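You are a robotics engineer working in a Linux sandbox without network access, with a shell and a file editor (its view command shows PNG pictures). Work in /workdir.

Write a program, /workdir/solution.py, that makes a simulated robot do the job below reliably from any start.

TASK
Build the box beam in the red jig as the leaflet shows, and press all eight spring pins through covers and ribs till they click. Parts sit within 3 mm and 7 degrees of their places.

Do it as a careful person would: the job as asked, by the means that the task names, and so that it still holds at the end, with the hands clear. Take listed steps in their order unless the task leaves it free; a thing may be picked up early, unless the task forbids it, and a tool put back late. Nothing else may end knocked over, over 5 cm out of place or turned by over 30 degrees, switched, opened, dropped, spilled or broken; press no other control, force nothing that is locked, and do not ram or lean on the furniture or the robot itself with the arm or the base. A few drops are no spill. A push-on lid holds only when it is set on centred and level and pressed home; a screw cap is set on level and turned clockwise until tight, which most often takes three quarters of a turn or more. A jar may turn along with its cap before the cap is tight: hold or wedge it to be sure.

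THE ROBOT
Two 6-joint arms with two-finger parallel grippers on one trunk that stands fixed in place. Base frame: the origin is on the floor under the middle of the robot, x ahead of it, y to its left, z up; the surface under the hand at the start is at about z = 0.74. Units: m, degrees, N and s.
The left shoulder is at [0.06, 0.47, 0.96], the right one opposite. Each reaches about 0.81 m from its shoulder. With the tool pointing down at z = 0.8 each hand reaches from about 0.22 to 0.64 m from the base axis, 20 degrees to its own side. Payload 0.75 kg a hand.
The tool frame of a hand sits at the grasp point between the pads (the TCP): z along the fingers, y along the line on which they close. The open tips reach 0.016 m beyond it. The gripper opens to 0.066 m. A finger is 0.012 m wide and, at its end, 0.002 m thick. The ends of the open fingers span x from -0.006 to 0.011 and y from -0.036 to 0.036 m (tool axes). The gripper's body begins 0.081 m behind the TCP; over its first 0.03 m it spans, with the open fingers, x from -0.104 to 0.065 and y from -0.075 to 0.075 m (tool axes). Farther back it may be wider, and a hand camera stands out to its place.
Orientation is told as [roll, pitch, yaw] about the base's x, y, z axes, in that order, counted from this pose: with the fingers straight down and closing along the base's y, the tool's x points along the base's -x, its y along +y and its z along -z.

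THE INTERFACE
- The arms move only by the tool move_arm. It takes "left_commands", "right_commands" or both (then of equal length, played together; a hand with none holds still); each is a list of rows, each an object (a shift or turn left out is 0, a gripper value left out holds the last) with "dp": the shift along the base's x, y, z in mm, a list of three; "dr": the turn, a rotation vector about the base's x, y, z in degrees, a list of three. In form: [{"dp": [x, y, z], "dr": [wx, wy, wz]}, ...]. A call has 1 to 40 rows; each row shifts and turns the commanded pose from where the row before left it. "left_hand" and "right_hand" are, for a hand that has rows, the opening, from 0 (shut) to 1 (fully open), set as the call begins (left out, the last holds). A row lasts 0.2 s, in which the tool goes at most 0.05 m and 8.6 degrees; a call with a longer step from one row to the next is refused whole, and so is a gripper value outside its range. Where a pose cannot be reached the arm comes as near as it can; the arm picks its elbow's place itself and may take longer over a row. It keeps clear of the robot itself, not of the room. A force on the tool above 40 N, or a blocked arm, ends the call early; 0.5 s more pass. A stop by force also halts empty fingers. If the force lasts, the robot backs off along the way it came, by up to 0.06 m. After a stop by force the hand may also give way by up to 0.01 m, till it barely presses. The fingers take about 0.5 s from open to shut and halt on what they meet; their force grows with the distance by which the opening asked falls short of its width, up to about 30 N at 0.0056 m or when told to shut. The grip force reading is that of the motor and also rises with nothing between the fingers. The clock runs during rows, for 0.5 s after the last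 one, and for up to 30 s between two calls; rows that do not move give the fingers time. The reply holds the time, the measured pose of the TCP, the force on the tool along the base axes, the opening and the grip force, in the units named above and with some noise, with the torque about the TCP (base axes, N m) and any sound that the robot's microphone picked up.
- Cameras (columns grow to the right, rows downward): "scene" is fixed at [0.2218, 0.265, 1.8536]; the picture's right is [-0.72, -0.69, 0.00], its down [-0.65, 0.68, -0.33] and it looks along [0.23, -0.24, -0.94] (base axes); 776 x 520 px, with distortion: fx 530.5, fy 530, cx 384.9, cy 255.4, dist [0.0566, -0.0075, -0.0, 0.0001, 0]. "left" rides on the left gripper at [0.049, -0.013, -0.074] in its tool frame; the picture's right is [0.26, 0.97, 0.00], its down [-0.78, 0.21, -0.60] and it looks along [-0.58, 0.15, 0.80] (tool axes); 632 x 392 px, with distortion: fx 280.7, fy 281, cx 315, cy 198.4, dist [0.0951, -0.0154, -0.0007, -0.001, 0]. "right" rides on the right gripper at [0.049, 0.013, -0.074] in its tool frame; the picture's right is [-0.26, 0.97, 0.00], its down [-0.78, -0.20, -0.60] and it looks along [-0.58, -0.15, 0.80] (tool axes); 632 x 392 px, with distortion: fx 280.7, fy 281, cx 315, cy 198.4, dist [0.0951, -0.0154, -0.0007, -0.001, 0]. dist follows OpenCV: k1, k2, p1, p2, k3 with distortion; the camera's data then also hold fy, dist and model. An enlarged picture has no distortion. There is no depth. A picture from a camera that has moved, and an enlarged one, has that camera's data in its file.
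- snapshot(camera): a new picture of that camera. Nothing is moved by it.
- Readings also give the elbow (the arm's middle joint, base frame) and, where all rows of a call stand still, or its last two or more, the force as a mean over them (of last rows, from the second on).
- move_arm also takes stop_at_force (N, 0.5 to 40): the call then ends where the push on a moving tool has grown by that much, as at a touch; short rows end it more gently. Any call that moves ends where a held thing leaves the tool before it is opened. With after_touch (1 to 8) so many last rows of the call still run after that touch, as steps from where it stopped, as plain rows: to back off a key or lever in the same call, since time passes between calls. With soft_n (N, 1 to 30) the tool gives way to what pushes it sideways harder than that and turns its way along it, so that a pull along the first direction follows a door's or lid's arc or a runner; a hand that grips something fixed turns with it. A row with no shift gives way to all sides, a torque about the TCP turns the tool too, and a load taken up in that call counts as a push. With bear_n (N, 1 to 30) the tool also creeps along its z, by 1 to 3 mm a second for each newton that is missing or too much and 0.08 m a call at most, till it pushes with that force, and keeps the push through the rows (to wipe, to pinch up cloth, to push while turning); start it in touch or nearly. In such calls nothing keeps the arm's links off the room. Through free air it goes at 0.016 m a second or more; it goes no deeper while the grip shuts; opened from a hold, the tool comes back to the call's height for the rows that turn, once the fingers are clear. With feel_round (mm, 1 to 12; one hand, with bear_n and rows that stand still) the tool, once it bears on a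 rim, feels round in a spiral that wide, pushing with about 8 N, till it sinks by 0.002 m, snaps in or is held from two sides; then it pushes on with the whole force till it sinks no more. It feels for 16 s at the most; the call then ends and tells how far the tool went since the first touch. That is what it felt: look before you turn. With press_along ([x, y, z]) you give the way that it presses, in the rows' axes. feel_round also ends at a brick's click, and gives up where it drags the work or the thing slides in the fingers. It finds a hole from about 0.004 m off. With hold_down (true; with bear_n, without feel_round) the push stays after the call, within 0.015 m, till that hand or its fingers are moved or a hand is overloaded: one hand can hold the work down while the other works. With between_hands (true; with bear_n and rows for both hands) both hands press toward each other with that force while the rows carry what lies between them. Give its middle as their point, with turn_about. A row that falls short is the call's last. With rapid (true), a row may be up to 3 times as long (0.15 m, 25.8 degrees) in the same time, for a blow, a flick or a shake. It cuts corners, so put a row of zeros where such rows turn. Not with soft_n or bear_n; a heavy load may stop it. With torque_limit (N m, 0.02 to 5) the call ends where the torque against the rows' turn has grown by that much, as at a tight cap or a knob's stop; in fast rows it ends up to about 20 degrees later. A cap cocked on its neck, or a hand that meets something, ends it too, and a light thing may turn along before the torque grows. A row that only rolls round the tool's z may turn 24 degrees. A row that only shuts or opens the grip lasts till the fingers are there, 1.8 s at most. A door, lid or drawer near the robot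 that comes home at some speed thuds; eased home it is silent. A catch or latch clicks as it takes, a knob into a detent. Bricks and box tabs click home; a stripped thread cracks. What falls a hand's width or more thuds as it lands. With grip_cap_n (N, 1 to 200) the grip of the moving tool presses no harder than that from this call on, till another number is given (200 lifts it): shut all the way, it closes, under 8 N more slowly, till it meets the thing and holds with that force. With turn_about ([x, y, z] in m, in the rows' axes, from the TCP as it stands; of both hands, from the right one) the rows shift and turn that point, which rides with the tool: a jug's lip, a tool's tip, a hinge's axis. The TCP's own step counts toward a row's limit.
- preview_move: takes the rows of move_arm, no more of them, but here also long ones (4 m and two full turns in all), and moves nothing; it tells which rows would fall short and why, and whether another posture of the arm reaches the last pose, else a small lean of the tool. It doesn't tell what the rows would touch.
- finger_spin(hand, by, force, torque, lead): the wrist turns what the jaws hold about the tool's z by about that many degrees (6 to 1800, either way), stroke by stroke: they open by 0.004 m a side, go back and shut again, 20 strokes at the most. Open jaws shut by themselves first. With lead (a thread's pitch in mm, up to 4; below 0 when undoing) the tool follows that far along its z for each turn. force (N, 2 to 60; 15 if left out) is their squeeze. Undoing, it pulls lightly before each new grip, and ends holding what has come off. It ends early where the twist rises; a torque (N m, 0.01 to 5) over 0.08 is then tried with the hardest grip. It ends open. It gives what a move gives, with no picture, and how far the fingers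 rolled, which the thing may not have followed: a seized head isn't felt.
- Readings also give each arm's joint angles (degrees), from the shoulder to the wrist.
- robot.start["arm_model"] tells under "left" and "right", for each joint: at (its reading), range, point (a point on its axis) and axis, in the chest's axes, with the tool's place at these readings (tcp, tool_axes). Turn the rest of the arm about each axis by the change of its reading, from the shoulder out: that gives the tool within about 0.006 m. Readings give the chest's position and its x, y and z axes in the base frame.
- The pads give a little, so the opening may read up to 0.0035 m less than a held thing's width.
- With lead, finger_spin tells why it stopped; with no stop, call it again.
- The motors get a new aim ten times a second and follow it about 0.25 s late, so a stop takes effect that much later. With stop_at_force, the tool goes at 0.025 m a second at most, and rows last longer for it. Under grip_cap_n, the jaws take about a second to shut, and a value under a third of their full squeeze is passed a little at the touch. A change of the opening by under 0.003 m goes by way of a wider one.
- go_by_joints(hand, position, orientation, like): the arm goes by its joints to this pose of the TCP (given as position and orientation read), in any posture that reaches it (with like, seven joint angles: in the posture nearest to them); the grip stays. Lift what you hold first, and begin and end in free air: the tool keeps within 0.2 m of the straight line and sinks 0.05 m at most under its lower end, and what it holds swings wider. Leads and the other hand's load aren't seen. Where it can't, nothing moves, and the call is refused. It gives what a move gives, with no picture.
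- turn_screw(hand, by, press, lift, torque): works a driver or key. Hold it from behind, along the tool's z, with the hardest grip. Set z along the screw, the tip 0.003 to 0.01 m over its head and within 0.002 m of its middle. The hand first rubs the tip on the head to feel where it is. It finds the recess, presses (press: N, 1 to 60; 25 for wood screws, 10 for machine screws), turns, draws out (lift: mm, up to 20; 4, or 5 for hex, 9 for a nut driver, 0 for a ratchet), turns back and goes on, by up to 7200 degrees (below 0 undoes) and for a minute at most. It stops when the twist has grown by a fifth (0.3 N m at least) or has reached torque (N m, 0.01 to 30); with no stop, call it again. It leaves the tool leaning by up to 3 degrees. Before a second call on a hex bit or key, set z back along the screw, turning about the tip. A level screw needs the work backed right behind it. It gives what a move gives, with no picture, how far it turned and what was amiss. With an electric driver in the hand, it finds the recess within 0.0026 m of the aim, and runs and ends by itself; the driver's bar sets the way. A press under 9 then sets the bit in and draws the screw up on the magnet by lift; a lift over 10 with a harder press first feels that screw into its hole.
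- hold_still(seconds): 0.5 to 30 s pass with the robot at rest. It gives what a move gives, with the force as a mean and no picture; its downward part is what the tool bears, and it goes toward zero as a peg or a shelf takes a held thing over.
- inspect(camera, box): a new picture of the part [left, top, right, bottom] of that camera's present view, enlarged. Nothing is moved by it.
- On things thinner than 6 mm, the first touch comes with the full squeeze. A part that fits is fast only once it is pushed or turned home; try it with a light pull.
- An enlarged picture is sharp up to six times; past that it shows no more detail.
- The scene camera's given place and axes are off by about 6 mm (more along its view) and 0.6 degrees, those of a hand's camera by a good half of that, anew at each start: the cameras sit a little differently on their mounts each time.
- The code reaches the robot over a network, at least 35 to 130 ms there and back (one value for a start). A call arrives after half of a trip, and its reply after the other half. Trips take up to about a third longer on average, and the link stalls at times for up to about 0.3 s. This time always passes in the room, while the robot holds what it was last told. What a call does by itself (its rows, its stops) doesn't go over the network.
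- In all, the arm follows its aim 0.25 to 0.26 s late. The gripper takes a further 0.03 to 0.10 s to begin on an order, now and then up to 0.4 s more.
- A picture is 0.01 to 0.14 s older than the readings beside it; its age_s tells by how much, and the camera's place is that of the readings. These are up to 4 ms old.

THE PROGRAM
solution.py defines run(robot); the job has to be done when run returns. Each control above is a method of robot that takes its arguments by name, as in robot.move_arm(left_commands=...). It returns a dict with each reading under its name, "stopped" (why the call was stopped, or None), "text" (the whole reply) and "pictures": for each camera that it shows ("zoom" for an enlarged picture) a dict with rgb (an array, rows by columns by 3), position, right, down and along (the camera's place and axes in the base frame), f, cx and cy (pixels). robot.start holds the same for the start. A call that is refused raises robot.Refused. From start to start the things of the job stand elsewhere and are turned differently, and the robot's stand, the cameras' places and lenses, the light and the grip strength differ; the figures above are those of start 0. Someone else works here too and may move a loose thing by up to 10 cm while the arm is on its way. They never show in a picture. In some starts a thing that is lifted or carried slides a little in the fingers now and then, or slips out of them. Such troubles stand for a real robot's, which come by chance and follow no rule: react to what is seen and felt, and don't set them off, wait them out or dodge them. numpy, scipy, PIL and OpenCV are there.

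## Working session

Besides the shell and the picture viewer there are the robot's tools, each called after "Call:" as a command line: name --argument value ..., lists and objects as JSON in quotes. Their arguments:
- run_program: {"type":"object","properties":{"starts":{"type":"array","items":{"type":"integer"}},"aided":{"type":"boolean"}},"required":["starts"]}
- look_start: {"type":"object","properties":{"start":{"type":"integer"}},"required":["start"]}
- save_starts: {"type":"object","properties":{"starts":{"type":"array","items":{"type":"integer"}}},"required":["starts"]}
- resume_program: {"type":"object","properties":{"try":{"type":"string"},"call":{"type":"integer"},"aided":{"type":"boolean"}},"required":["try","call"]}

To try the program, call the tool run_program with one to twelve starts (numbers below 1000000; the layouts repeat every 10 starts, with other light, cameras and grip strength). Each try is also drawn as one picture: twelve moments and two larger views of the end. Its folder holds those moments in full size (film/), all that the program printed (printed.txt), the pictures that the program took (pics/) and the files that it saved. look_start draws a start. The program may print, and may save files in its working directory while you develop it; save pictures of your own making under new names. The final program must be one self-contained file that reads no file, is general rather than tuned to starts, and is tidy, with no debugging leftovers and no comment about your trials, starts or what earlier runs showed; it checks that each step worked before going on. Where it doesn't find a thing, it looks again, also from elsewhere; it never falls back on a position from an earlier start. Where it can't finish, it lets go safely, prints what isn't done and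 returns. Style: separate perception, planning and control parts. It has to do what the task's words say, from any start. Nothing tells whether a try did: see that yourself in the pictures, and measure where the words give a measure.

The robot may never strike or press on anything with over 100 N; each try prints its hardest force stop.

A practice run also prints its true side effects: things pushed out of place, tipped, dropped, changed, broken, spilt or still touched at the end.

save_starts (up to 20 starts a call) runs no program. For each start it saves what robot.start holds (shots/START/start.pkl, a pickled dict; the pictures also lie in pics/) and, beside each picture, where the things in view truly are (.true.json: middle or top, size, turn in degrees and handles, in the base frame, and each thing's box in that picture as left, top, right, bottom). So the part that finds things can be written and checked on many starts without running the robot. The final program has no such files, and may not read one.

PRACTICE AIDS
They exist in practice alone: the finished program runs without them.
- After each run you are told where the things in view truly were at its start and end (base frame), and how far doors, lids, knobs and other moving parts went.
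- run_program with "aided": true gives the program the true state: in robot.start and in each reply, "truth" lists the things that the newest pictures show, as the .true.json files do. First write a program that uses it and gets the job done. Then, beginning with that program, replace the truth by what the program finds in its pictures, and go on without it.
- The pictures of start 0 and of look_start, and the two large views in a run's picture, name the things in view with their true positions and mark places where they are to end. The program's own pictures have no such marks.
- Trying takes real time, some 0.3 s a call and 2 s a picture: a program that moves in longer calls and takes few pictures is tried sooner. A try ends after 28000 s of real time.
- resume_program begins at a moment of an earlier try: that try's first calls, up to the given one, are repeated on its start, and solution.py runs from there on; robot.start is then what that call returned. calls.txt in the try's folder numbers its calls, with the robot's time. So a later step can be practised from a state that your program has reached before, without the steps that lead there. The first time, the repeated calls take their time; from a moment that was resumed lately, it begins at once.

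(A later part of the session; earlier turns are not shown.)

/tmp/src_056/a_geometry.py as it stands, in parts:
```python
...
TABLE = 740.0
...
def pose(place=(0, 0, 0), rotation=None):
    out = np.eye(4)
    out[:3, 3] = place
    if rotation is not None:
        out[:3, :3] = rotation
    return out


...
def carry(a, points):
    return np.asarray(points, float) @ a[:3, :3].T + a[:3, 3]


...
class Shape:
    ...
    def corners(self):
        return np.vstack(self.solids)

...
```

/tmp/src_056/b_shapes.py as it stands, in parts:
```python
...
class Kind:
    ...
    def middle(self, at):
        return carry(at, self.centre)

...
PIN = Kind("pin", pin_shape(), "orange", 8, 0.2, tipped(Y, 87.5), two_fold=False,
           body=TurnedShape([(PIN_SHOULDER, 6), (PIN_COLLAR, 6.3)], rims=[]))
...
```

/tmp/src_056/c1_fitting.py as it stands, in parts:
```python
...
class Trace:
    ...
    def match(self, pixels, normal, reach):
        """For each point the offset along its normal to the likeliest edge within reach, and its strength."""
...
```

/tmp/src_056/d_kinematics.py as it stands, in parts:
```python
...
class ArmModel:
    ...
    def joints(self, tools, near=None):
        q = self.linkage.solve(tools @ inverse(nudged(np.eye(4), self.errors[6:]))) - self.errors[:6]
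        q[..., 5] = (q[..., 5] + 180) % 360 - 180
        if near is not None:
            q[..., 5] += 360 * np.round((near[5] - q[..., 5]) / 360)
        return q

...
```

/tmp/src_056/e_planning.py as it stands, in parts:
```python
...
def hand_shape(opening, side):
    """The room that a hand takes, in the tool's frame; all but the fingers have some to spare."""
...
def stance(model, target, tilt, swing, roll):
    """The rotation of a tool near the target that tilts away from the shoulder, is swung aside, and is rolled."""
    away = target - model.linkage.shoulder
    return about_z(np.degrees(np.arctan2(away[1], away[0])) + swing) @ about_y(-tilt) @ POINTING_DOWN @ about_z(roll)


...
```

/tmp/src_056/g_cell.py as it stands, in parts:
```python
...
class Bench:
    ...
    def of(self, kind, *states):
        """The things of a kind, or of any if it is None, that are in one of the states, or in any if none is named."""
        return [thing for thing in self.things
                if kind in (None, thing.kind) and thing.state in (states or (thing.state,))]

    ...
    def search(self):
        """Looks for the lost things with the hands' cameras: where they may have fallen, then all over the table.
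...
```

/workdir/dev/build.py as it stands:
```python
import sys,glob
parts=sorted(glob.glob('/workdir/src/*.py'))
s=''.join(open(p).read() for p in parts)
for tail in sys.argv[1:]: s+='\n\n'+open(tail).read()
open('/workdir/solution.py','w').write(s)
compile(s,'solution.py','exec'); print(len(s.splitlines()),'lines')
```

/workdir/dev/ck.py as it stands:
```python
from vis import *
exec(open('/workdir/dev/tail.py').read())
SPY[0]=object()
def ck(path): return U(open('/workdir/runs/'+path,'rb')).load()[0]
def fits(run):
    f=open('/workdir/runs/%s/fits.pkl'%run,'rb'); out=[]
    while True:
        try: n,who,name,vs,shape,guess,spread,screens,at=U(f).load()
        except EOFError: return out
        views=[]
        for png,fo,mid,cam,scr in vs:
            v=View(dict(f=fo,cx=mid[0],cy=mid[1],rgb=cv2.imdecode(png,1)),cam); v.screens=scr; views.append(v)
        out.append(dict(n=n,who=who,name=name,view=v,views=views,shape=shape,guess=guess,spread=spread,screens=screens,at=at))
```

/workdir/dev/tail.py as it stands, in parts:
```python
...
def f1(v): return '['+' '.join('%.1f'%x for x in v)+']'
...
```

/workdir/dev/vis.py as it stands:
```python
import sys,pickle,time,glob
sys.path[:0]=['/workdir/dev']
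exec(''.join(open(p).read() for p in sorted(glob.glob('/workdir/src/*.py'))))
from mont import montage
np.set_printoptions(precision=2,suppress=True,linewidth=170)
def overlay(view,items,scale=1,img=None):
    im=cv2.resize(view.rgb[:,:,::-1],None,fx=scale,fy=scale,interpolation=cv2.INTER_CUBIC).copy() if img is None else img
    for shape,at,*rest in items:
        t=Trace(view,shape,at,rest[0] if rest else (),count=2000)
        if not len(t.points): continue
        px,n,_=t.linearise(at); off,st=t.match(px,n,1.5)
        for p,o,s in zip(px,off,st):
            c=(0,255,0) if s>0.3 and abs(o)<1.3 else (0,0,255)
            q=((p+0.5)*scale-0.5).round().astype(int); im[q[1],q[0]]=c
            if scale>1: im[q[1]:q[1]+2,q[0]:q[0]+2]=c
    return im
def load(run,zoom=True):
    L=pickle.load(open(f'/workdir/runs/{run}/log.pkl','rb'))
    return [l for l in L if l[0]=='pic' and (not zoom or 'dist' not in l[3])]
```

```bash
cd /workdir; cat src/b_shapes.py
```

```text
RIB_NOTCHES, BAFFLE_NOTCHES = (-103, -25, 25, 103), (-128, 0, 128)
COVER_HOLES = [(x, y) for x in (-30, 30) for y in (-16.5, 16.5)]
RACK_SLOTS = [pose((x, 0, 6)) for x in (-40, 0, 40)]
CHANNEL_PLAY = np.array([0.6, 0.6, 0, 0, 0, 0.25])
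PIN_SHOULDER, PIN_COLLAR, PIN_LENGTH = 12.8, 38.5, 45.0


def channel_shape():
    shape, crest = Shape(), [(-135, 46)]
    for n in sorted(RIB_NOTCHES + BAFFLE_NOTCHES):
        crest += [(n - 3.4, 46), (n - 1.4, 43), (n - 1.4, 31), (n + 1.4, 31), (n + 1.4, 43), (n + 3.4, 46)]
    crest += [(135, 46)]
    teeth = [(-135, 31), (-135, 43)] + crest + [(135, 43), (135, 31)]
    for side in (1, -1):
        for y, foot in ((27, 0), (25, 2)):
            shape.line(shape.lift([(-135, foot)] + crest + [(135, foot)], 1, side * y), True)
            shape.line([(side * 135, -y, foot), (side * 135, y, foot)])
        for x, z in crest:
            shape.line([(x, side * 27, z), (x, side * 25, z)])
        shape.solid(rectangle(-135, 135, 0, 31), 1, side * 27, side * 25)
        for first in range(0, len(teeth), 6):
            shape.solid(teeth[first:first + 6], 1, side * 27, side * 25)
    shape.solid(rectangle(-135, 135, -27, 27), 2, 0, 2)
    return shape


def web_shape(back, front, height):
    """The plate with two ears that ribs and baffles have in common."""
    shape, lower = Shape(), [(22.5, 0), (24.6, 2.6), (24.6, 29.5)]
    shape.prism(mirrored(lower + [(30, 29.5), (30, height)]), 0, back, front, convex=False)
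    shape.solid(mirrored(lower), 0, back, front)
    shape.solid(rectangle(-30, 30, 29.5, height), 0, back, front)
    for x in (back, front):
        shape.ring((0, 18), 8.1, 0, x)
    return shape


def rib_shape():
    shape = web_shape(-9, -7, 38)
    shape.prism(rectangle(-7, 9, -24.55, 24.55), 2, 36, 38)
    shape.prism(rectangle(-7, 9, -22.5, 22.5), 2, 0, 1.6)
    for y in (-16.5, 16.5):
        shape.ring((1, y), 2.6, 2, 38)
    return shape


def baffle_shape():
    shape = web_shape(-1, 1, 66)
    for x in (-1, 1):
        shape.ring((0, 57), 3.35, 0, x)
    return shape


def cover_shape():
    shape = Shape()
    shape.prism(mirrored([(5.5, 15), (5.5, 0), (24.5, 0), (24.5, 2), (7.5, 2), (7.5, 17)]),
                0, -62.5, 62.5, convex=False)
    shape.solid(rectangle(-7.5, 7.5, 15, 17), 0, -62.5, 62.5)
    for side in (1, -1):
        shape.solid(rectangle(side * 5.5, side * 24.5, 0, 2), 0, -62.5, 62.5)
        shape.solid(rectangle(side * 5.5, side * 7.5, 0, 17), 0, -62.5, 62.5)
    for hole in COVER_HOLES:
        shape.ring(hole, 2.85, 2, 2)
    return shape


def pin_shape():
    return TurnedShape([(0, 0.7), (3.8, 2.1), (PIN_SHOULDER, 2.1), (PIN_SHOULDER, 6), (35.4, 6), (35.4, 7),
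                        (PIN_COLLAR, 7), (PIN_COLLAR, 3.5), (PIN_LENGTH, 3.5)], rims=[0, 2, 3, 5, 6, 7, 8])


def jig_blocks():
    shape = Shape()
    for end in (1, -1):
        shape.prism([(end * x, z) for x, z in ((135.6, 10), (149, 10), (149, 22.25), (138.45, 22.25), (135.6, 17.4))],
                    1, -26.95, 26.95)
        for side in (1, -1):
            shape.prism([(side * y, z) for y, z in ((27.55, 10), (43, 10), (43, 22.25), (30.4, 22.25), (27.55, 17.4))],
                        0, end * 105.1, end * 125)
    return shape


def jig_shape():
    plate = box_shape((-164.7, -54.75, 0.3), (164.7, 54.75, 9.1))
    plate.line(plate.lift(rectangle(-45.4, 45.4, 35.7, 50.2), 2, 10.1), True)
    for signs in itertools.product((1, -1), repeat=2):
        plate.ring(np.multiply(signs, (155, 45)), 3.5, 2, 10.2)
    return joined([(plate, np.eye(4)), (jig_blocks(), np.eye(4))])


def stand_shape(half_length, half_width, height, bolt, holes=()):
    """A plain block bolted to the table: the baffles' rack, or the pins' stand."""
    shape = box_shape((-half_length, -half_width, 0), (half_length, half_width, height))
    for signs in itertools.product((1, -1), repeat=2):
        shape.ring(np.multiply(signs, bolt), 3.4, 2, height + 0.5)
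        for hole in holes:
            shape.ring(np.multiply(signs, hole), 2.6, 2, height)
    return shape


def fingers_shape(width):
    """The fingers as their own camera sees them, in the tool's frame."""
    shape, half = Shape(), width / 2 - 0.1
    for side in (1, -1):
        tip = np.array([(7.5, half, 16), (7.5, half + 1.5, 16),
                        (-2.5, half + 1.5, 16), (-2.5, half, 16)]) * [1, side, 1]
        root = np.array([(18, half + 3.7, -34), (18.5, half + 20.6, -34),
                         (-19, half + 20.6, -34), (-19, half + 4.5, -34)]) * [1, side, 1]
        shape.line(tip, True)
        for a, b in zip(tip, root):
            shape.line([a, a + 0.8 * (b - a)])
        shape.solids.append(np.vstack([tip, root]))
        shape.solids.append(np.vstack([root, [(x, side * (half + y), -64) for x in (-27, 27) for y in (5, 25)],
                                       [(27, side * (half + y), -45) for y in (5, 22)]]))
    return shape


def leaflet_shape():
    """The leaflet's stand, from the middle of its lower edge; it leans back along x."""
    shape = Shape()
    shape.line([(152, -211, 264), (0, -211, 0), (0, 211, 0), (152, 211, 264)])
    shape.solid([(0, 0), (152, 264), (190, 0)], 1, -211, 211)
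    return shape


class Kind:
    """A sort of thing. Its rests are the ways it can lie on the table, its twins the turns that leave it alike.

    Its body is the part of it that has its colour. Its clarity is the least share of its edges that a picture shows.
    """

    def __init__(self, name, shape, colour, count=1, weight=0.0, rests=(np.eye(4),), two_fold=True, body=None):
        self.name, self.shape, self.colour, self.count, self.weight = name, shape, colour, count, weight
        self.body, self.turned = body or shape, isinstance(shape, TurnedShape)
        self.twins = [np.eye(4)] + [level_pose((0, 0, 0), 180)] * two_fold
        self.rests = []
        for rest in rests:
            corners = carry(rest, shape.corners())
            self.rests.append(shifted(rest, -np.r_[(corners.min(0) + corners.max(0))[:2] / 2, corners[:, 2].min()]))
        self.centre = (shape.corners().min(0) + shape.corners().max(0)) / 2
        self.radius = np.linalg.norm(shape.corners() - self.centre, axis=1).max()
        self.clarity = 0.33 if self.turned else 0.4

    def middle(self, at):
        return carry(at, self.centre)

    def apart(self, one, other):
        return np.linalg.norm(self.middle(one) - self.middle(other))

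    def tidy(self, at):
        """A pin looks alike however it is rolled; it is given the roll that keeps its y axis level."""
        if not self.turned or abs(at[2, 2]) > 0.98:
            return at
        level = unit(np.cross(Z, at[:3, 2]))
        return pose(at[:3, 3], np.c_[np.cross(level, at[:3, 2]), level, at[:3, 2]])

    def agree(self, one, other):
        """Whether two poses are the same but for the play that a part has in its place."""
        corners = self.shape.corners() * ([0, 0, 1] if self.turned else 1)
        return bool((np.abs(carry(one, corners) - carry(other, corners)) < [3.5, 3.5, 2.0]).all())

    def flips(self, at):
        """The pose, and those turned over about its middle, which have much the same outline."""
        return [at] + [at @ pose(self.centre, turn(180 * axis)) @ pose(-self.centre) for axis in (X, Y, Z)]

    def twist(self, one, other):
        """The least angle by which one pose has to turn to look like the other."""
        if self.turned:
            return angle_between(one[:3, 2], other[:3, 2])
        return min(np.linalg.norm(gap(one @ twin, other)[3:]) for twin in self.twins)

    def alike(self, one, other):
        """Whether two poses are the same but for what two looks from different sides may differ by."""
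        return self.apart(one, other) < 10 and self.twist(one, other) < (24 if self.turned else 14)

    def lies_flat(self, at):
        """Whether a pose is one of its rests on the table."""
        return any(angle_between(at[2, :3], rest[2, :3]) < 4
                   and abs(self.middle(at)[2] - self.middle(rest)[2] - TABLE) < 2.5 for rest in self.rests)

    def resemble(self, one, other):
        """Whether two poses on the table could be taken for each other from afar."""
        return self.apart(one, other) < 9 and abs(np.sin(np.radians(gap(one, other)[5]))) < 0.2

    def overlap(self, one, other):
        """Whether two poses are too near each other to belong to two things."""
        return self.apart(one, other) < 0.8 * np.ptp(self.shape.corners(), axis=0).min() + 1


def tipped(axis, *angles):
    return [pose(rotation=turn(angle * axis)) for angle in angles]


JIG = Kind("jig", jig_shape(), "red", two_fold=False)
LEAFLET = Kind("leaflet", leaflet_shape(), "white", two_fold=False)
RACK = Kind("rack", stand_shape(65.2, 20.2, 21.3, (56, 12)), "plain")
PIN_STAND = Kind("pin stand", stand_shape(78, 40.2, 16, (75, 37), [(18, 20), (54, 20)]), "white")
CHANNEL = Kind("channel", channel_shape(), "plain", 1, 5.8)
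RIB = Kind("rib", rib_shape(), "gold", 4, 0.5, tipped(Y, 0, -90, 90, 180), two_fold=False)
BAFFLE = Kind("baffle", baffle_shape(), "dark", 3, 0.5, tipped(Y, 90))
FULL_RACK = Kind("full rack", joined([(RACK.shape, np.eye(4))] + [(BAFFLE.shape, at) for at in RACK_SLOTS]), "plain")
COVER = Kind("cover", cover_shape(), "blue", 2, 1.5, tipped(X, 0, 180, 138.6))
PIN = Kind("pin", pin_shape(), "orange", 8, 0.2, tipped(Y, 87.5), two_fold=False,
           body=TurnedShape([(PIN_SHOULDER, 6), (PIN_COLLAR, 6.3)], rims=[]))
PLATES = (CHANNEL, RIB, BAFFLE, COVER)
```

```bash
cd /workdir; cat src/d_kinematics.py; cat dev/lean.py; cat dev/t_far.py
```

```text
# ======================================================================================
# PLANNING: the arms' kinematics
# ======================================================================================

USED_JOINTS = [0, 1, 3, 4, 5, 6]
SHOULDER_STRENGTH = 8.6  # N m: against more than this a shoulder may hold and sink, but not rise


def about_y(degrees):
    c, s = np.cos(np.radians(degrees)), np.sin(np.radians(degrees))
    return np.array([[c, 0, s], [0, 1, 0], [-s, 0, c]])


def about_z(degrees):
    c, s = np.cos(np.radians(degrees)), np.sin(np.radians(degrees))
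    return np.array([[c, -s, 0], [s, c, 0], [0, 0, 1]])


def read_pose(reply, side):
    rotation = Rotation.from_euler("xyz", reply[f"{side}_orientation"], degrees=True).as_matrix()
    return pose(1000 * np.array(reply[f"{side}_position"]), rotation @ POINTING_DOWN)


class Linkage:
    """An arm as its readings describe it: waist, shoulder, elbow and a wrist of three joints."""

    def __init__(self, model, chest):
        points = 1000 * (np.array(model["point"]) + chest)
        self.shoulder, self.sense = points[1], model["axis"][0][2]
        upper = points[3] - points[1]
        self.upper, self.fore = np.linalg.norm(upper), np.linalg.norm(points[5] - points[3])
        self.hand = np.linalg.norm(1000 * (np.array(model["tcp"]) + chest) - points[5])
        self.crook = np.degrees(np.arctan2(upper @ np.cross(model["axis"][1], Z), upper[2])) - model["at"][1]
        self.limits = np.array(model["range"])[USED_JOINTS] + np.outer([2, 0.4, 2, 2, 2, 2], [1, -1])
        self.limits[2, 0] = self.crook + 6

    def chain(self, q):
        """The tool's pose, and a point on each joint's axis with that axis."""
        waist = about_z(self.sense * q[0])
        elbow = self.shoulder + self.upper * waist @ about_y(q[1] + self.crook)[:, 2]
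        forearm = waist @ about_y(q[1] + q[2]) @ about_z(self.sense * q[3])
        wrist = elbow + self.fore * forearm[:, 2]
        tool = forearm @ about_y(q[4]) @ about_z(self.sense * q[5])
        points = np.array([self.shoulder, self.shoulder, elbow, wrist, wrist, wrist])
        axes = np.array([self.sense * Z, waist[:, 1], waist[:, 1],
                         self.sense * forearm[:, 2], forearm[:, 1], self.sense * tool[:, 2]])
        return pose(wrist + self.hand * tool[:, 2], tool), points, axes

    def tool(self, q):
        return self.chain(q)[0]

    def jacobian(self, q):
        """The tool's nudge for one degree of each joint."""
        tool, points, axes = self.chain(q)
        return np.vstack([np.cross(axes, tool[:3, 3] - points).T * (np.pi / 180), axes.T])

    def solve(self, tools):
        """Joint angles for tool poses, with the elbow up and the wrist bent down; out of reach, at full stretch."""
        reach = tools[..., :3, 3] - self.hand * tools[..., :3, 2] - self.shoulder
        cosine = ((reach ** 2).sum(-1) - self.upper ** 2 - self.fore ** 2) / (2 * self.upper * self.fore)
        bend, bearing = np.arccos(np.clip(cosine, -1, 1)), np.arctan2(reach[..., 1], reach[..., 0])
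        lean = (np.arctan2(np.hypot(reach[..., 0], reach[..., 1]), reach[..., 2])
                - np.arctan2(self.fore * np.sin(bend), self.upper + self.fore * np.cos(bend)))
        cb, sb, cp, sp = (f(a)[..., None] for a in (bearing, lean + bend) for f in (np.cos, np.sin))
        out = cb * tools[..., 0, :3] + sb * tools[..., 1, :3]
        across = cb * tools[..., 1, :3] - sb * tools[..., 0, :3]
        under, along = cp * out - sp * tools[..., 2, :3], sp * out + cp * tools[..., 2, :3]
        q = np.degrees(np.stack([self.sense * bearing, lean, bend,
                                 self.sense * np.arctan2(across[..., 2], under[..., 2]),
                                 np.arccos(np.clip(along[..., 2], -1, 1)),
                                 self.sense * np.arctan2(along[..., 1], -along[..., 0])], -1))
        return q + [0, -self.crook, self.crook, 0, 0, 0]

    def blend(self, q, tool):
        """Joint angles from their coarse readings and the finer reading of the tool's pose."""
        weights = 1 / np.array([0.1, 0.1, 0.1, 0.05, 0.05, 0.05])
        rows = np.vstack([self.jacobian(q) * weights[:, None], np.eye(6) / 0.1])
        return q + np.linalg.lstsq(rows, np.r_[gap(self.tool(q), tool) * weights, np.zeros(6)], rcond=None)[0]

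    def loads(self, q, payload):
        """Roughly the torque about each joint (N m) of the arm's own weight and of a payload (N)."""
        tool, points, axes = self.chain(q)
        lumps = [(5.1, points[2], 1), (3.2, points[3], 2), (4.5, (points[3] + tool[:3, 3]) / 2, 5),
                 (payload, carry(tool, 12 * Z), 5)]
        return sum(weight * (np.cross(at - points, -Z) * axes).sum(1) * (np.arange(6) <= last)
                   for weight, at, last in lumps) / 1000


class ArmModel:
    """An arm as it truly stands: its joints' zero points are off, and so is its camera's place beside the fingers."""

    ERRORS = [1.5, 1.0, 1.0, 3.0, 2.0, 3.0, 2.0, 2.0, 2.0, 0.4, 0.4, 0.4]

    def __init__(self, start, side):
        self.side = side
        self.linkage = Linkage(start["arm_model"][side], start["chest position"])
        self.told_fingers = inverse(told_camera(start["pictures"][side])) @ read_pose(start, side)
        self.fingers = self.told_fingers
        self.errors = np.zeros(12)

    def tool(self, q, errors=None):
        errors = self.errors if errors is None else errors
        return self.linkage.tool(q + errors[:6]) @ nudged(np.eye(4), errors[6:])

    def camera(self, q, errors=None):
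        return self.tool(q, errors) @ inverse(self.fingers)

    def joints(self, tools, near=None):
        q = self.linkage.solve(tools @ inverse(nudged(np.eye(4), self.errors[6:]))) - self.errors[:6]
        q[..., 5] = (q[..., 5] + 180) % 360 - 180
        if near is not None:
            q[..., 5] += 360 * np.round((near[5] - q[..., 5]) / 360)
        return q

    def outward(self, tool):
        return unit((tool[:3, 3] - self.linkage.hand * tool[:3, 2] - self.linkage.shoulder) * [1, 1, 0])

    def spare_shoulder(self, start, path, payload):
        """The path, bent outward wherever an overloaded shoulder would have to rise: there the elbow lifts."""
        spared = [start]
        for q in path:
            tool = self.tool(q)
            if self.linkage.loads(spared[-1], payload)[1] > SHOULDER_STRENGTH:
                while q[1] < spared[-1][1] - 0.1 and q[2] > self.linkage.crook + 15:
                    tool = shifted(tool, 0.5 * self.outward(tool))
                    q = self.joints(tool, q)
            spared.append(q)
        return spared[1:]

    def strain(self, q):
        """A cost for postures near full stretch, near a straight wrist or near a joint's end; infinite past them."""
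        bend, wrist = q[..., 2] - self.linkage.crook, q[..., 4]
        cost = (np.maximum(50 - bend, 0) / 18) ** 2 + (np.maximum(42 - wrist, 0) / 16) ** 2
        cost += (np.maximum(np.abs(q[..., 5]) - 155, 0) / 8) ** 2 + (np.maximum(np.abs(q[..., 3]) - 70, 0) / 30) ** 2
        room = np.minimum(q - self.linkage.limits[:, 0], self.linkage.limits[:, 1] - q)
        cost += np.maximum(4 - room[..., 1], 0) ** 2 / 6
        inside = (room > [2, 0.2, 2, 2, 2, 2]).all(-1)
        return np.where(inside & (bend > 17) & (wrist > 13) & (np.abs(q[..., 3]) < 120), cost, np.inf)


class Calibration:
    """Finds both arms' errors and the jig's pose from the hand cameras' sightings of the jig and of the fingers."""

    def __init__(self, models, jig):
        self.models, self.sightings, self.finger_fits = models, [], {model: [] for model in models}
        self.prior = np.r_[np.zeros(24), jig[:2, 3], yaw_of(jig)]
        self.prior_doubt = np.r_[ArmModel.ERRORS, ArmModel.ERRORS, 15, 15, 1.0]
        self.terms, self.spread = self.prior.copy(), np.diag(self.prior_doubt ** 2)

    def jig(self, terms=None):
        x, y, yaw = (self.terms if terms is None else terms)[24:]
        return level_pose((x, y, TABLE), yaw)

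    def _misfit(self, model, q, seen):
        """How far a pose seen from the camera is off the jig's, and how that changes with the terms."""
        first = 12 * self.models.index(model)

        def misfit(terms):
            return gap(self.jig(terms), model.camera(q, terms[first:first + 12]) @ seen)

        now = misfit(self.terms)
        return now, np.column_stack([(misfit(self.terms + step) - now) / 0.01 for step in 0.01 * np.eye(27)])

    def expected_doubt(self, model, q):
        change = self._misfit(model, q, inverse(model.camera(q)) @ self.jig())[1]
        return change @ self.spread @ change.T + doubt(1.0, 0.3)

    def see_fingers(self, model, fit):
        """Takes a fit of the fingers, made in the camera's own frame."""
        fits = self.finger_fits[model]
        fits.append(fit)
        weights = [np.linalg.inv(f.spread + doubt(0.1, 0.05)) for f in fits]
        pull = sum(weight @ gap(model.told_fingers, f.at) for weight, f in zip(weights, fits))
        model.fingers = nudged(model.told_fingers, np.linalg.solve(sum(weights), pull))

    def see_jig(self, model, q, seen, spread):
        """Takes the jig's pose in the camera's frame, and solves for all terms anew; odd sightings count for less."""
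        self.sightings.append((model, q, seen, np.linalg.inv(spread + doubt(0.35, 0.12))))
        for round_ in range(5):
            normal = np.diag(self.prior_doubt ** -2.0)
            pull = normal @ (self.prior - self.terms)
            for *sighting, weight in self.sightings:
                misfit, change = self._misfit(*sighting)
                weight = weight / (1 + (misfit @ weight @ misfit / 40) * (round_ > 1))
                normal += change.T @ weight @ change
                pull -= change.T @ weight @ misfit
            self.spread = np.linalg.inv(normal)
            self.terms = self.terms + self.spread @ pull
        for model, errors in zip(self.models, self.terms[:24].reshape(2, 12)):
            model.errors = errors
from ck import *
def leans(run):
    f=open('/workdir/runs/%s/lean.pkl'%run,'rb'); out=[]
    while True:
        try: n,(png,fo,mid,cam,scr),things,idx,place,reach,truth=U(f).load()
        except EOFError: return out
        v=View(dict(f=fo,cx=mid[0],cy=mid[1],rgb=cv2.imdecode(png,1)),cam); v.screens=scr
        out.append(dict(n=n,view=v,things=things,thing=things[idx],place=place,reach=reach,truth=truth))
from lean import *
import ck as _ck, vis
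vis.fit_shape=_ck._fit; vis.likeliest_fit=_ck._lik
for run in sorted(glob.glob('/workdir/runs/05[34]*start*7')):
  cks=sorted((p for p in glob.glob(run+'/ck_*')),key=lambda p:int(p.split('_')[-1][:-4]))
  if not cks: continue
  try: job=ck(cks[0].split('runs/')[1])
  except Exception as e: print(run,e); continue
  b=job.bench
  th=max(b.of(PIN),key=lambda t:t.at[0,3]); room=b.room(th); at=th.at
  m=job.planner(th).from_table(at,0)
  p=freeing_push(job.models,PIN,at,room,b.table_edge)
  print(run[-13:],f1(PIN.middle(at)),'taking %.1f'%taking_cost(job.models,PIN,at,room),m and (m.twist,m.grasp.point,m.grasp.width,tilt(at@m.approach),m.opening,'%.1f %.1f'%(m.taking_cost,m.cost)),p and ('%.1f %.1f'%(p.own,p.afterwards),f1(p.way)))
```

View /workdir/runs/056_start135/film.png

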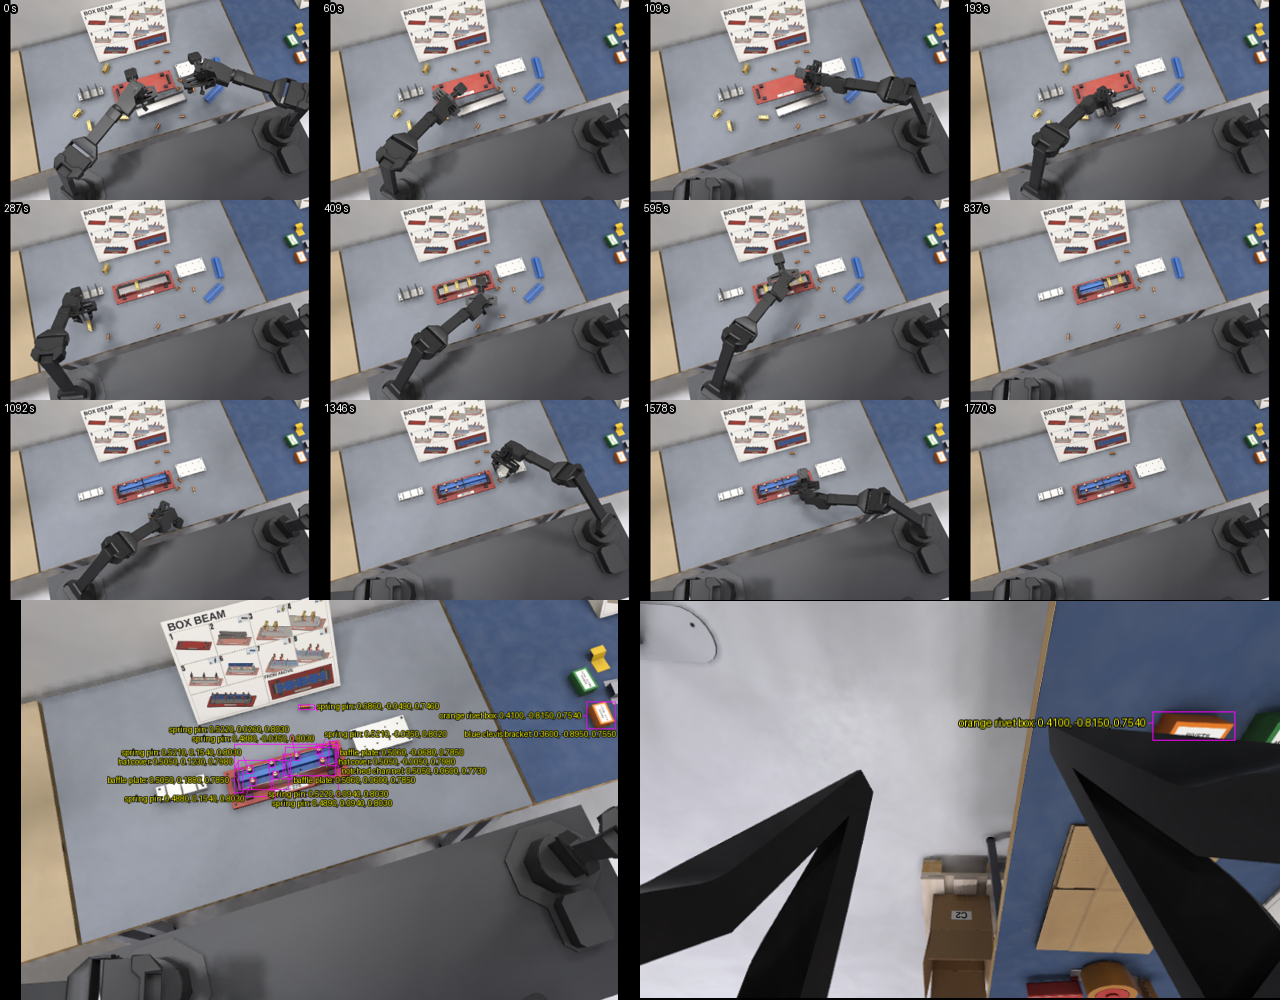

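```bash
cd /workdir/runs/056_start135; ls film; python3 - <<'E'
import cv2,numpy as np,glob
fs=sorted(glob.glob('film/*'))
ims=[]
for f in fs:
    im=cv2.imread(f)
    h,w=im.shape[:2]
    c=im[int(h*.15):int(h*.55),int(w*.42):int(w*.75)]
    c=cv2.resize(c,(400,330)); cv2.putText(c,f[5:],(5,20),0,.6,(0,255,255),2)
    ims.append(c)
ims=ims[:12]
cv2.imwrite('/tmp/a.png',np.vstack([np.hstack(ims[k:k+4]) for k in range(0,12,4)]))
E
cd /workdir; python3 dev/build.py; cat > dev/t_reach.py <<'E'
from lean import *
import ck as _ck, vis
job=ck('056_start135/ck_743.pkl'); b=job.bench
th=b.of(PIN,'loose')[0]; at=th.at; print(f1(PIN.middle(at)),f1(at[:3,2]))
m=job.models[1]; L=m.linkage; print(L.shoulder,L.upper,L.fore,L.hand,L.crook,L.limits)
c=np.r_[PIN.middle(at)[:2],TABLE+2]
hand=hand_shape(0,m.side)
for tl in (43,46,49,52,55,58,61):
    best=[]
    for sw in range(-30,31,10):
      for roll in range(-180,180,10):
        R=stance(m,c,tl,sw,roll); tip=hand.solids[0][:4]@R.T
        tool=pose(c-[*tip.mean(0)[:2],tip[:,2].min()],R)
        q=m.joints(tool); low=carry(tool,hand.corners()[8:])[:,2]
        body=min(carry(tool,s)[:,2].min() for s in hand.solids[4:])-TABLE
        best.append((round(q[2]-L.crook,1),round(q[1],1),round(q[4],1),round(body,1),sw,roll))
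    ok=[x for x in best if x[3]>-5]
    print(tl,sorted(ok,reverse=True)[:4], max(best)[:3])
E
cd dev; python3 t_reach.py
```

```text
00_0s.png
01_60s.png
02_109s.png
03_193s.png
04_287s.png
05_409s.png
06_595s.png
07_837s.png
08_1092s.png
09_1346s.png
10_1578s.png
11_1770s.png
3066 lines
[690.5 -53.3 746.5] [0.2 1.0 0.0]
[  60.  -470.1  960. ] 305.8346939115964 300.0343480336876 199.8200440396309 11.220745193805982 [[-173.    173.  ]
 [-103.6    69.6 ]
 [  17.22  176.  ]
 [-173.    173.  ]
 [-103.    124.  ]
 [-173.    173.  ]]
43 [(np.float64(0.0), np.float64(84.6), np.float64(41.0), np.float64(13.9), 0, 90), (np.float64(0.0), np.float64(84.5), np.float64(46.1), np.float64(13.9), -20, 90), (np.float64(0.0), np.float64(84.5), np.float64(42.5), np.float64(13.9), 10, 90), (np.float64(0.0), np.float64(84.5), np.float64(42.5), np.float64(12.3), 10, 130)] (np.float64(0.0), np.float64(84.6), np.float64(41.0))
46 [(np.float64(14.9), np.float64(77.9), np.float64(29.7), np.float64(-2.8), 0, 140), (np.float64(14.6), np.float64(78.1), np.float64(29.9), np.float64(4.9), 0, 130), (np.float64(14.1), np.float64(78.3), np.float64(30.1), np.float64(4.8), 0, 120), (np.float64(13.6), np.float64(78.6), np.float64(30.4), np.float64(4.0), 0, 110)] (np.float64(15.2), np.float64(77.8), np.float64(29.6))
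49 [(np.float64(22.3), np.float64(75.2), np.float64(22.1), np.float64(-2.4), 0, 130), (np.float64(22.0), np.float64(75.3), np.float64(22.2), np.float64(-1.5), 0, 120), (np.float64(21.6), np.float64(75.5), np.float64(22.4), np.float64(-2.4), 0, 110), (np.float64(21.2), np.float64(75.8), np.float64(22.6), np.float64(-1.4), 0, 100)] (np.float64(22.6), np.float64(75.0), np.float64(22.0))
52 [(np.float64(26.3), np.float64(74.2), np.float64(16.1), np.float64(-4.7), 0, 90), (np.float64(25.6), np.float64(74.2), np.float64(16.9), np.float64(-3.9), 0, 60), (np.float64(25.4), np.float64(74.2), np.float64(17.2), np.float64(0.1), 0, 50), (np.float64(25.1), np.float64(74.2), np.float64(17.4), np.float64(5.8), 0, 40)] (np.float64(27.7), np.float64(73.4), np.float64(15.5))
55 [(np.float64(29.5), np.float64(73.0), np.float64(11.2), np.float64(0.1), 0, 40), (np.float64(29.4), np.float64(73.0), np.float64(11.4), np.float64(4.8), 0, 30), (np.float64(29.2), np.float64(73.0), np.float64(11.6), np.float64(1.7), 0, 20), (np.float64(29.1), np.float64(73.0), np.float64(11.7), np.float64(0.1), 0, 10)] (np.float64(31.5), np.float64(72.5), np.float64(9.6))
58 [(np.float64(32.8), np.float64(72.3), np.float64(5.7), np.float64(-0.3), 0, 30), (np.float64(32.7), np.float64(72.2), np.float64(5.8), np.float64(-3.5), 0, 20), (np.float64(30.8), np.float64(73.2), np.float64(12.9), np.float64(-0.3), -10, 30), (np.float64(30.6), np.float64(73.2), np.float64(13.0), np.float64(-3.5), -10, 20)] (np.float64(34.5), np.float64(72.0), np.float64(4.1))
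61 [] (np.float64(36.7), np.float64(72.0), np.float64(0.6))
```

View /tmp/a.png

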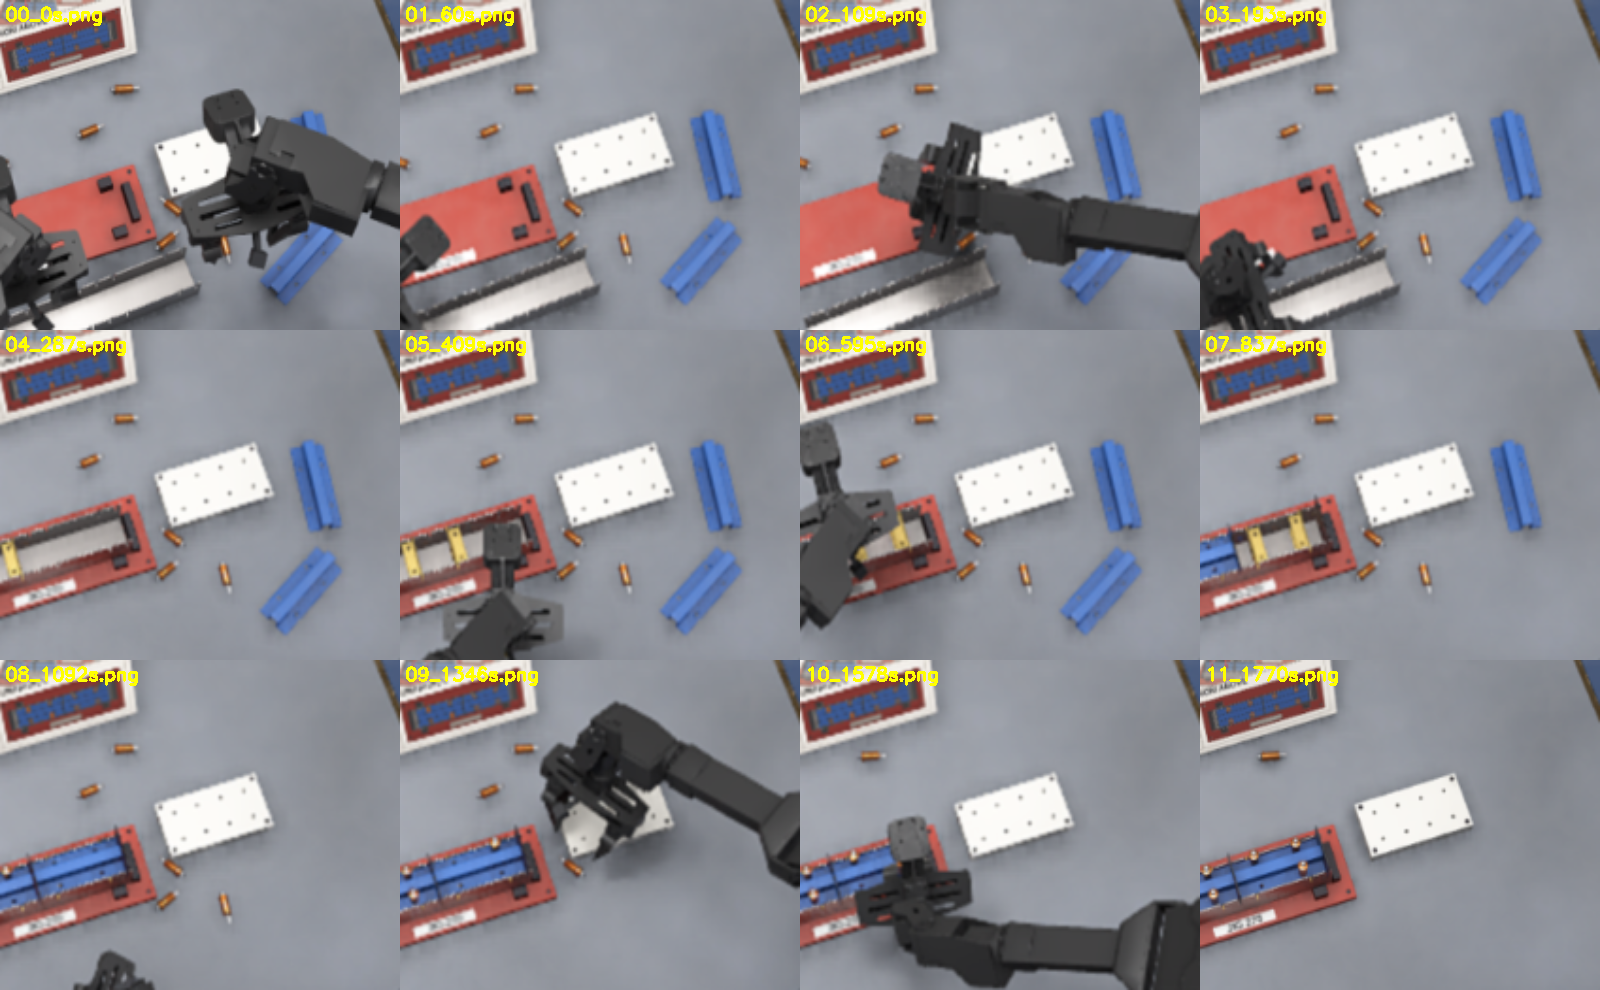

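```bash
cd /workdir; cat > dev/slips.py <<'E'
import re,glob,sys,numpy as np
for run in sorted(glob.glob('runs/0[45]*_start*')):
    try: L=open(run+'/printed.txt').read().split('\n')
    except: continue
    kind=None
    for i,l in enumerate(L):
        m=re.match(r'(PICK|BUILD IN) (\w+)',l)
        if m: kind=m.group(2)
        m=re.search(r'\[(\d+)\] hold #(\d).* d \[(.*)\]',l)
        if m:
            d=np.array(m.group(3).split(),float)
            if np.linalg.norm(d[:3])>4.5 and kind==sys.argv[1]:
                nxt=[]
                for k in L[i+1:i+140]:
                    if k.startswith('=== check'): nxt.append('DONE'); break
                    if re.match(r'!!|BUILD|SET DOWN|DISC|PICK|PRESS|HAND',k): nxt.append(re.sub(r'\[.*?\]','',k)[:34].strip())
                    if 'snap' in k: nxt.append('snap')
                print(run[5:],m.group(1),d.round(0).astype(int),'|'.join(nxt)[:170])
E
python3 dev/slips.py pin
```

```text
Traceback (most recent call last):
  File "/workdir/dev/slips.py", line 11, in <module>
    d=np.array(m.group(3).split(),float)
ValueError: could not convert string to float: '-0.6]'
```

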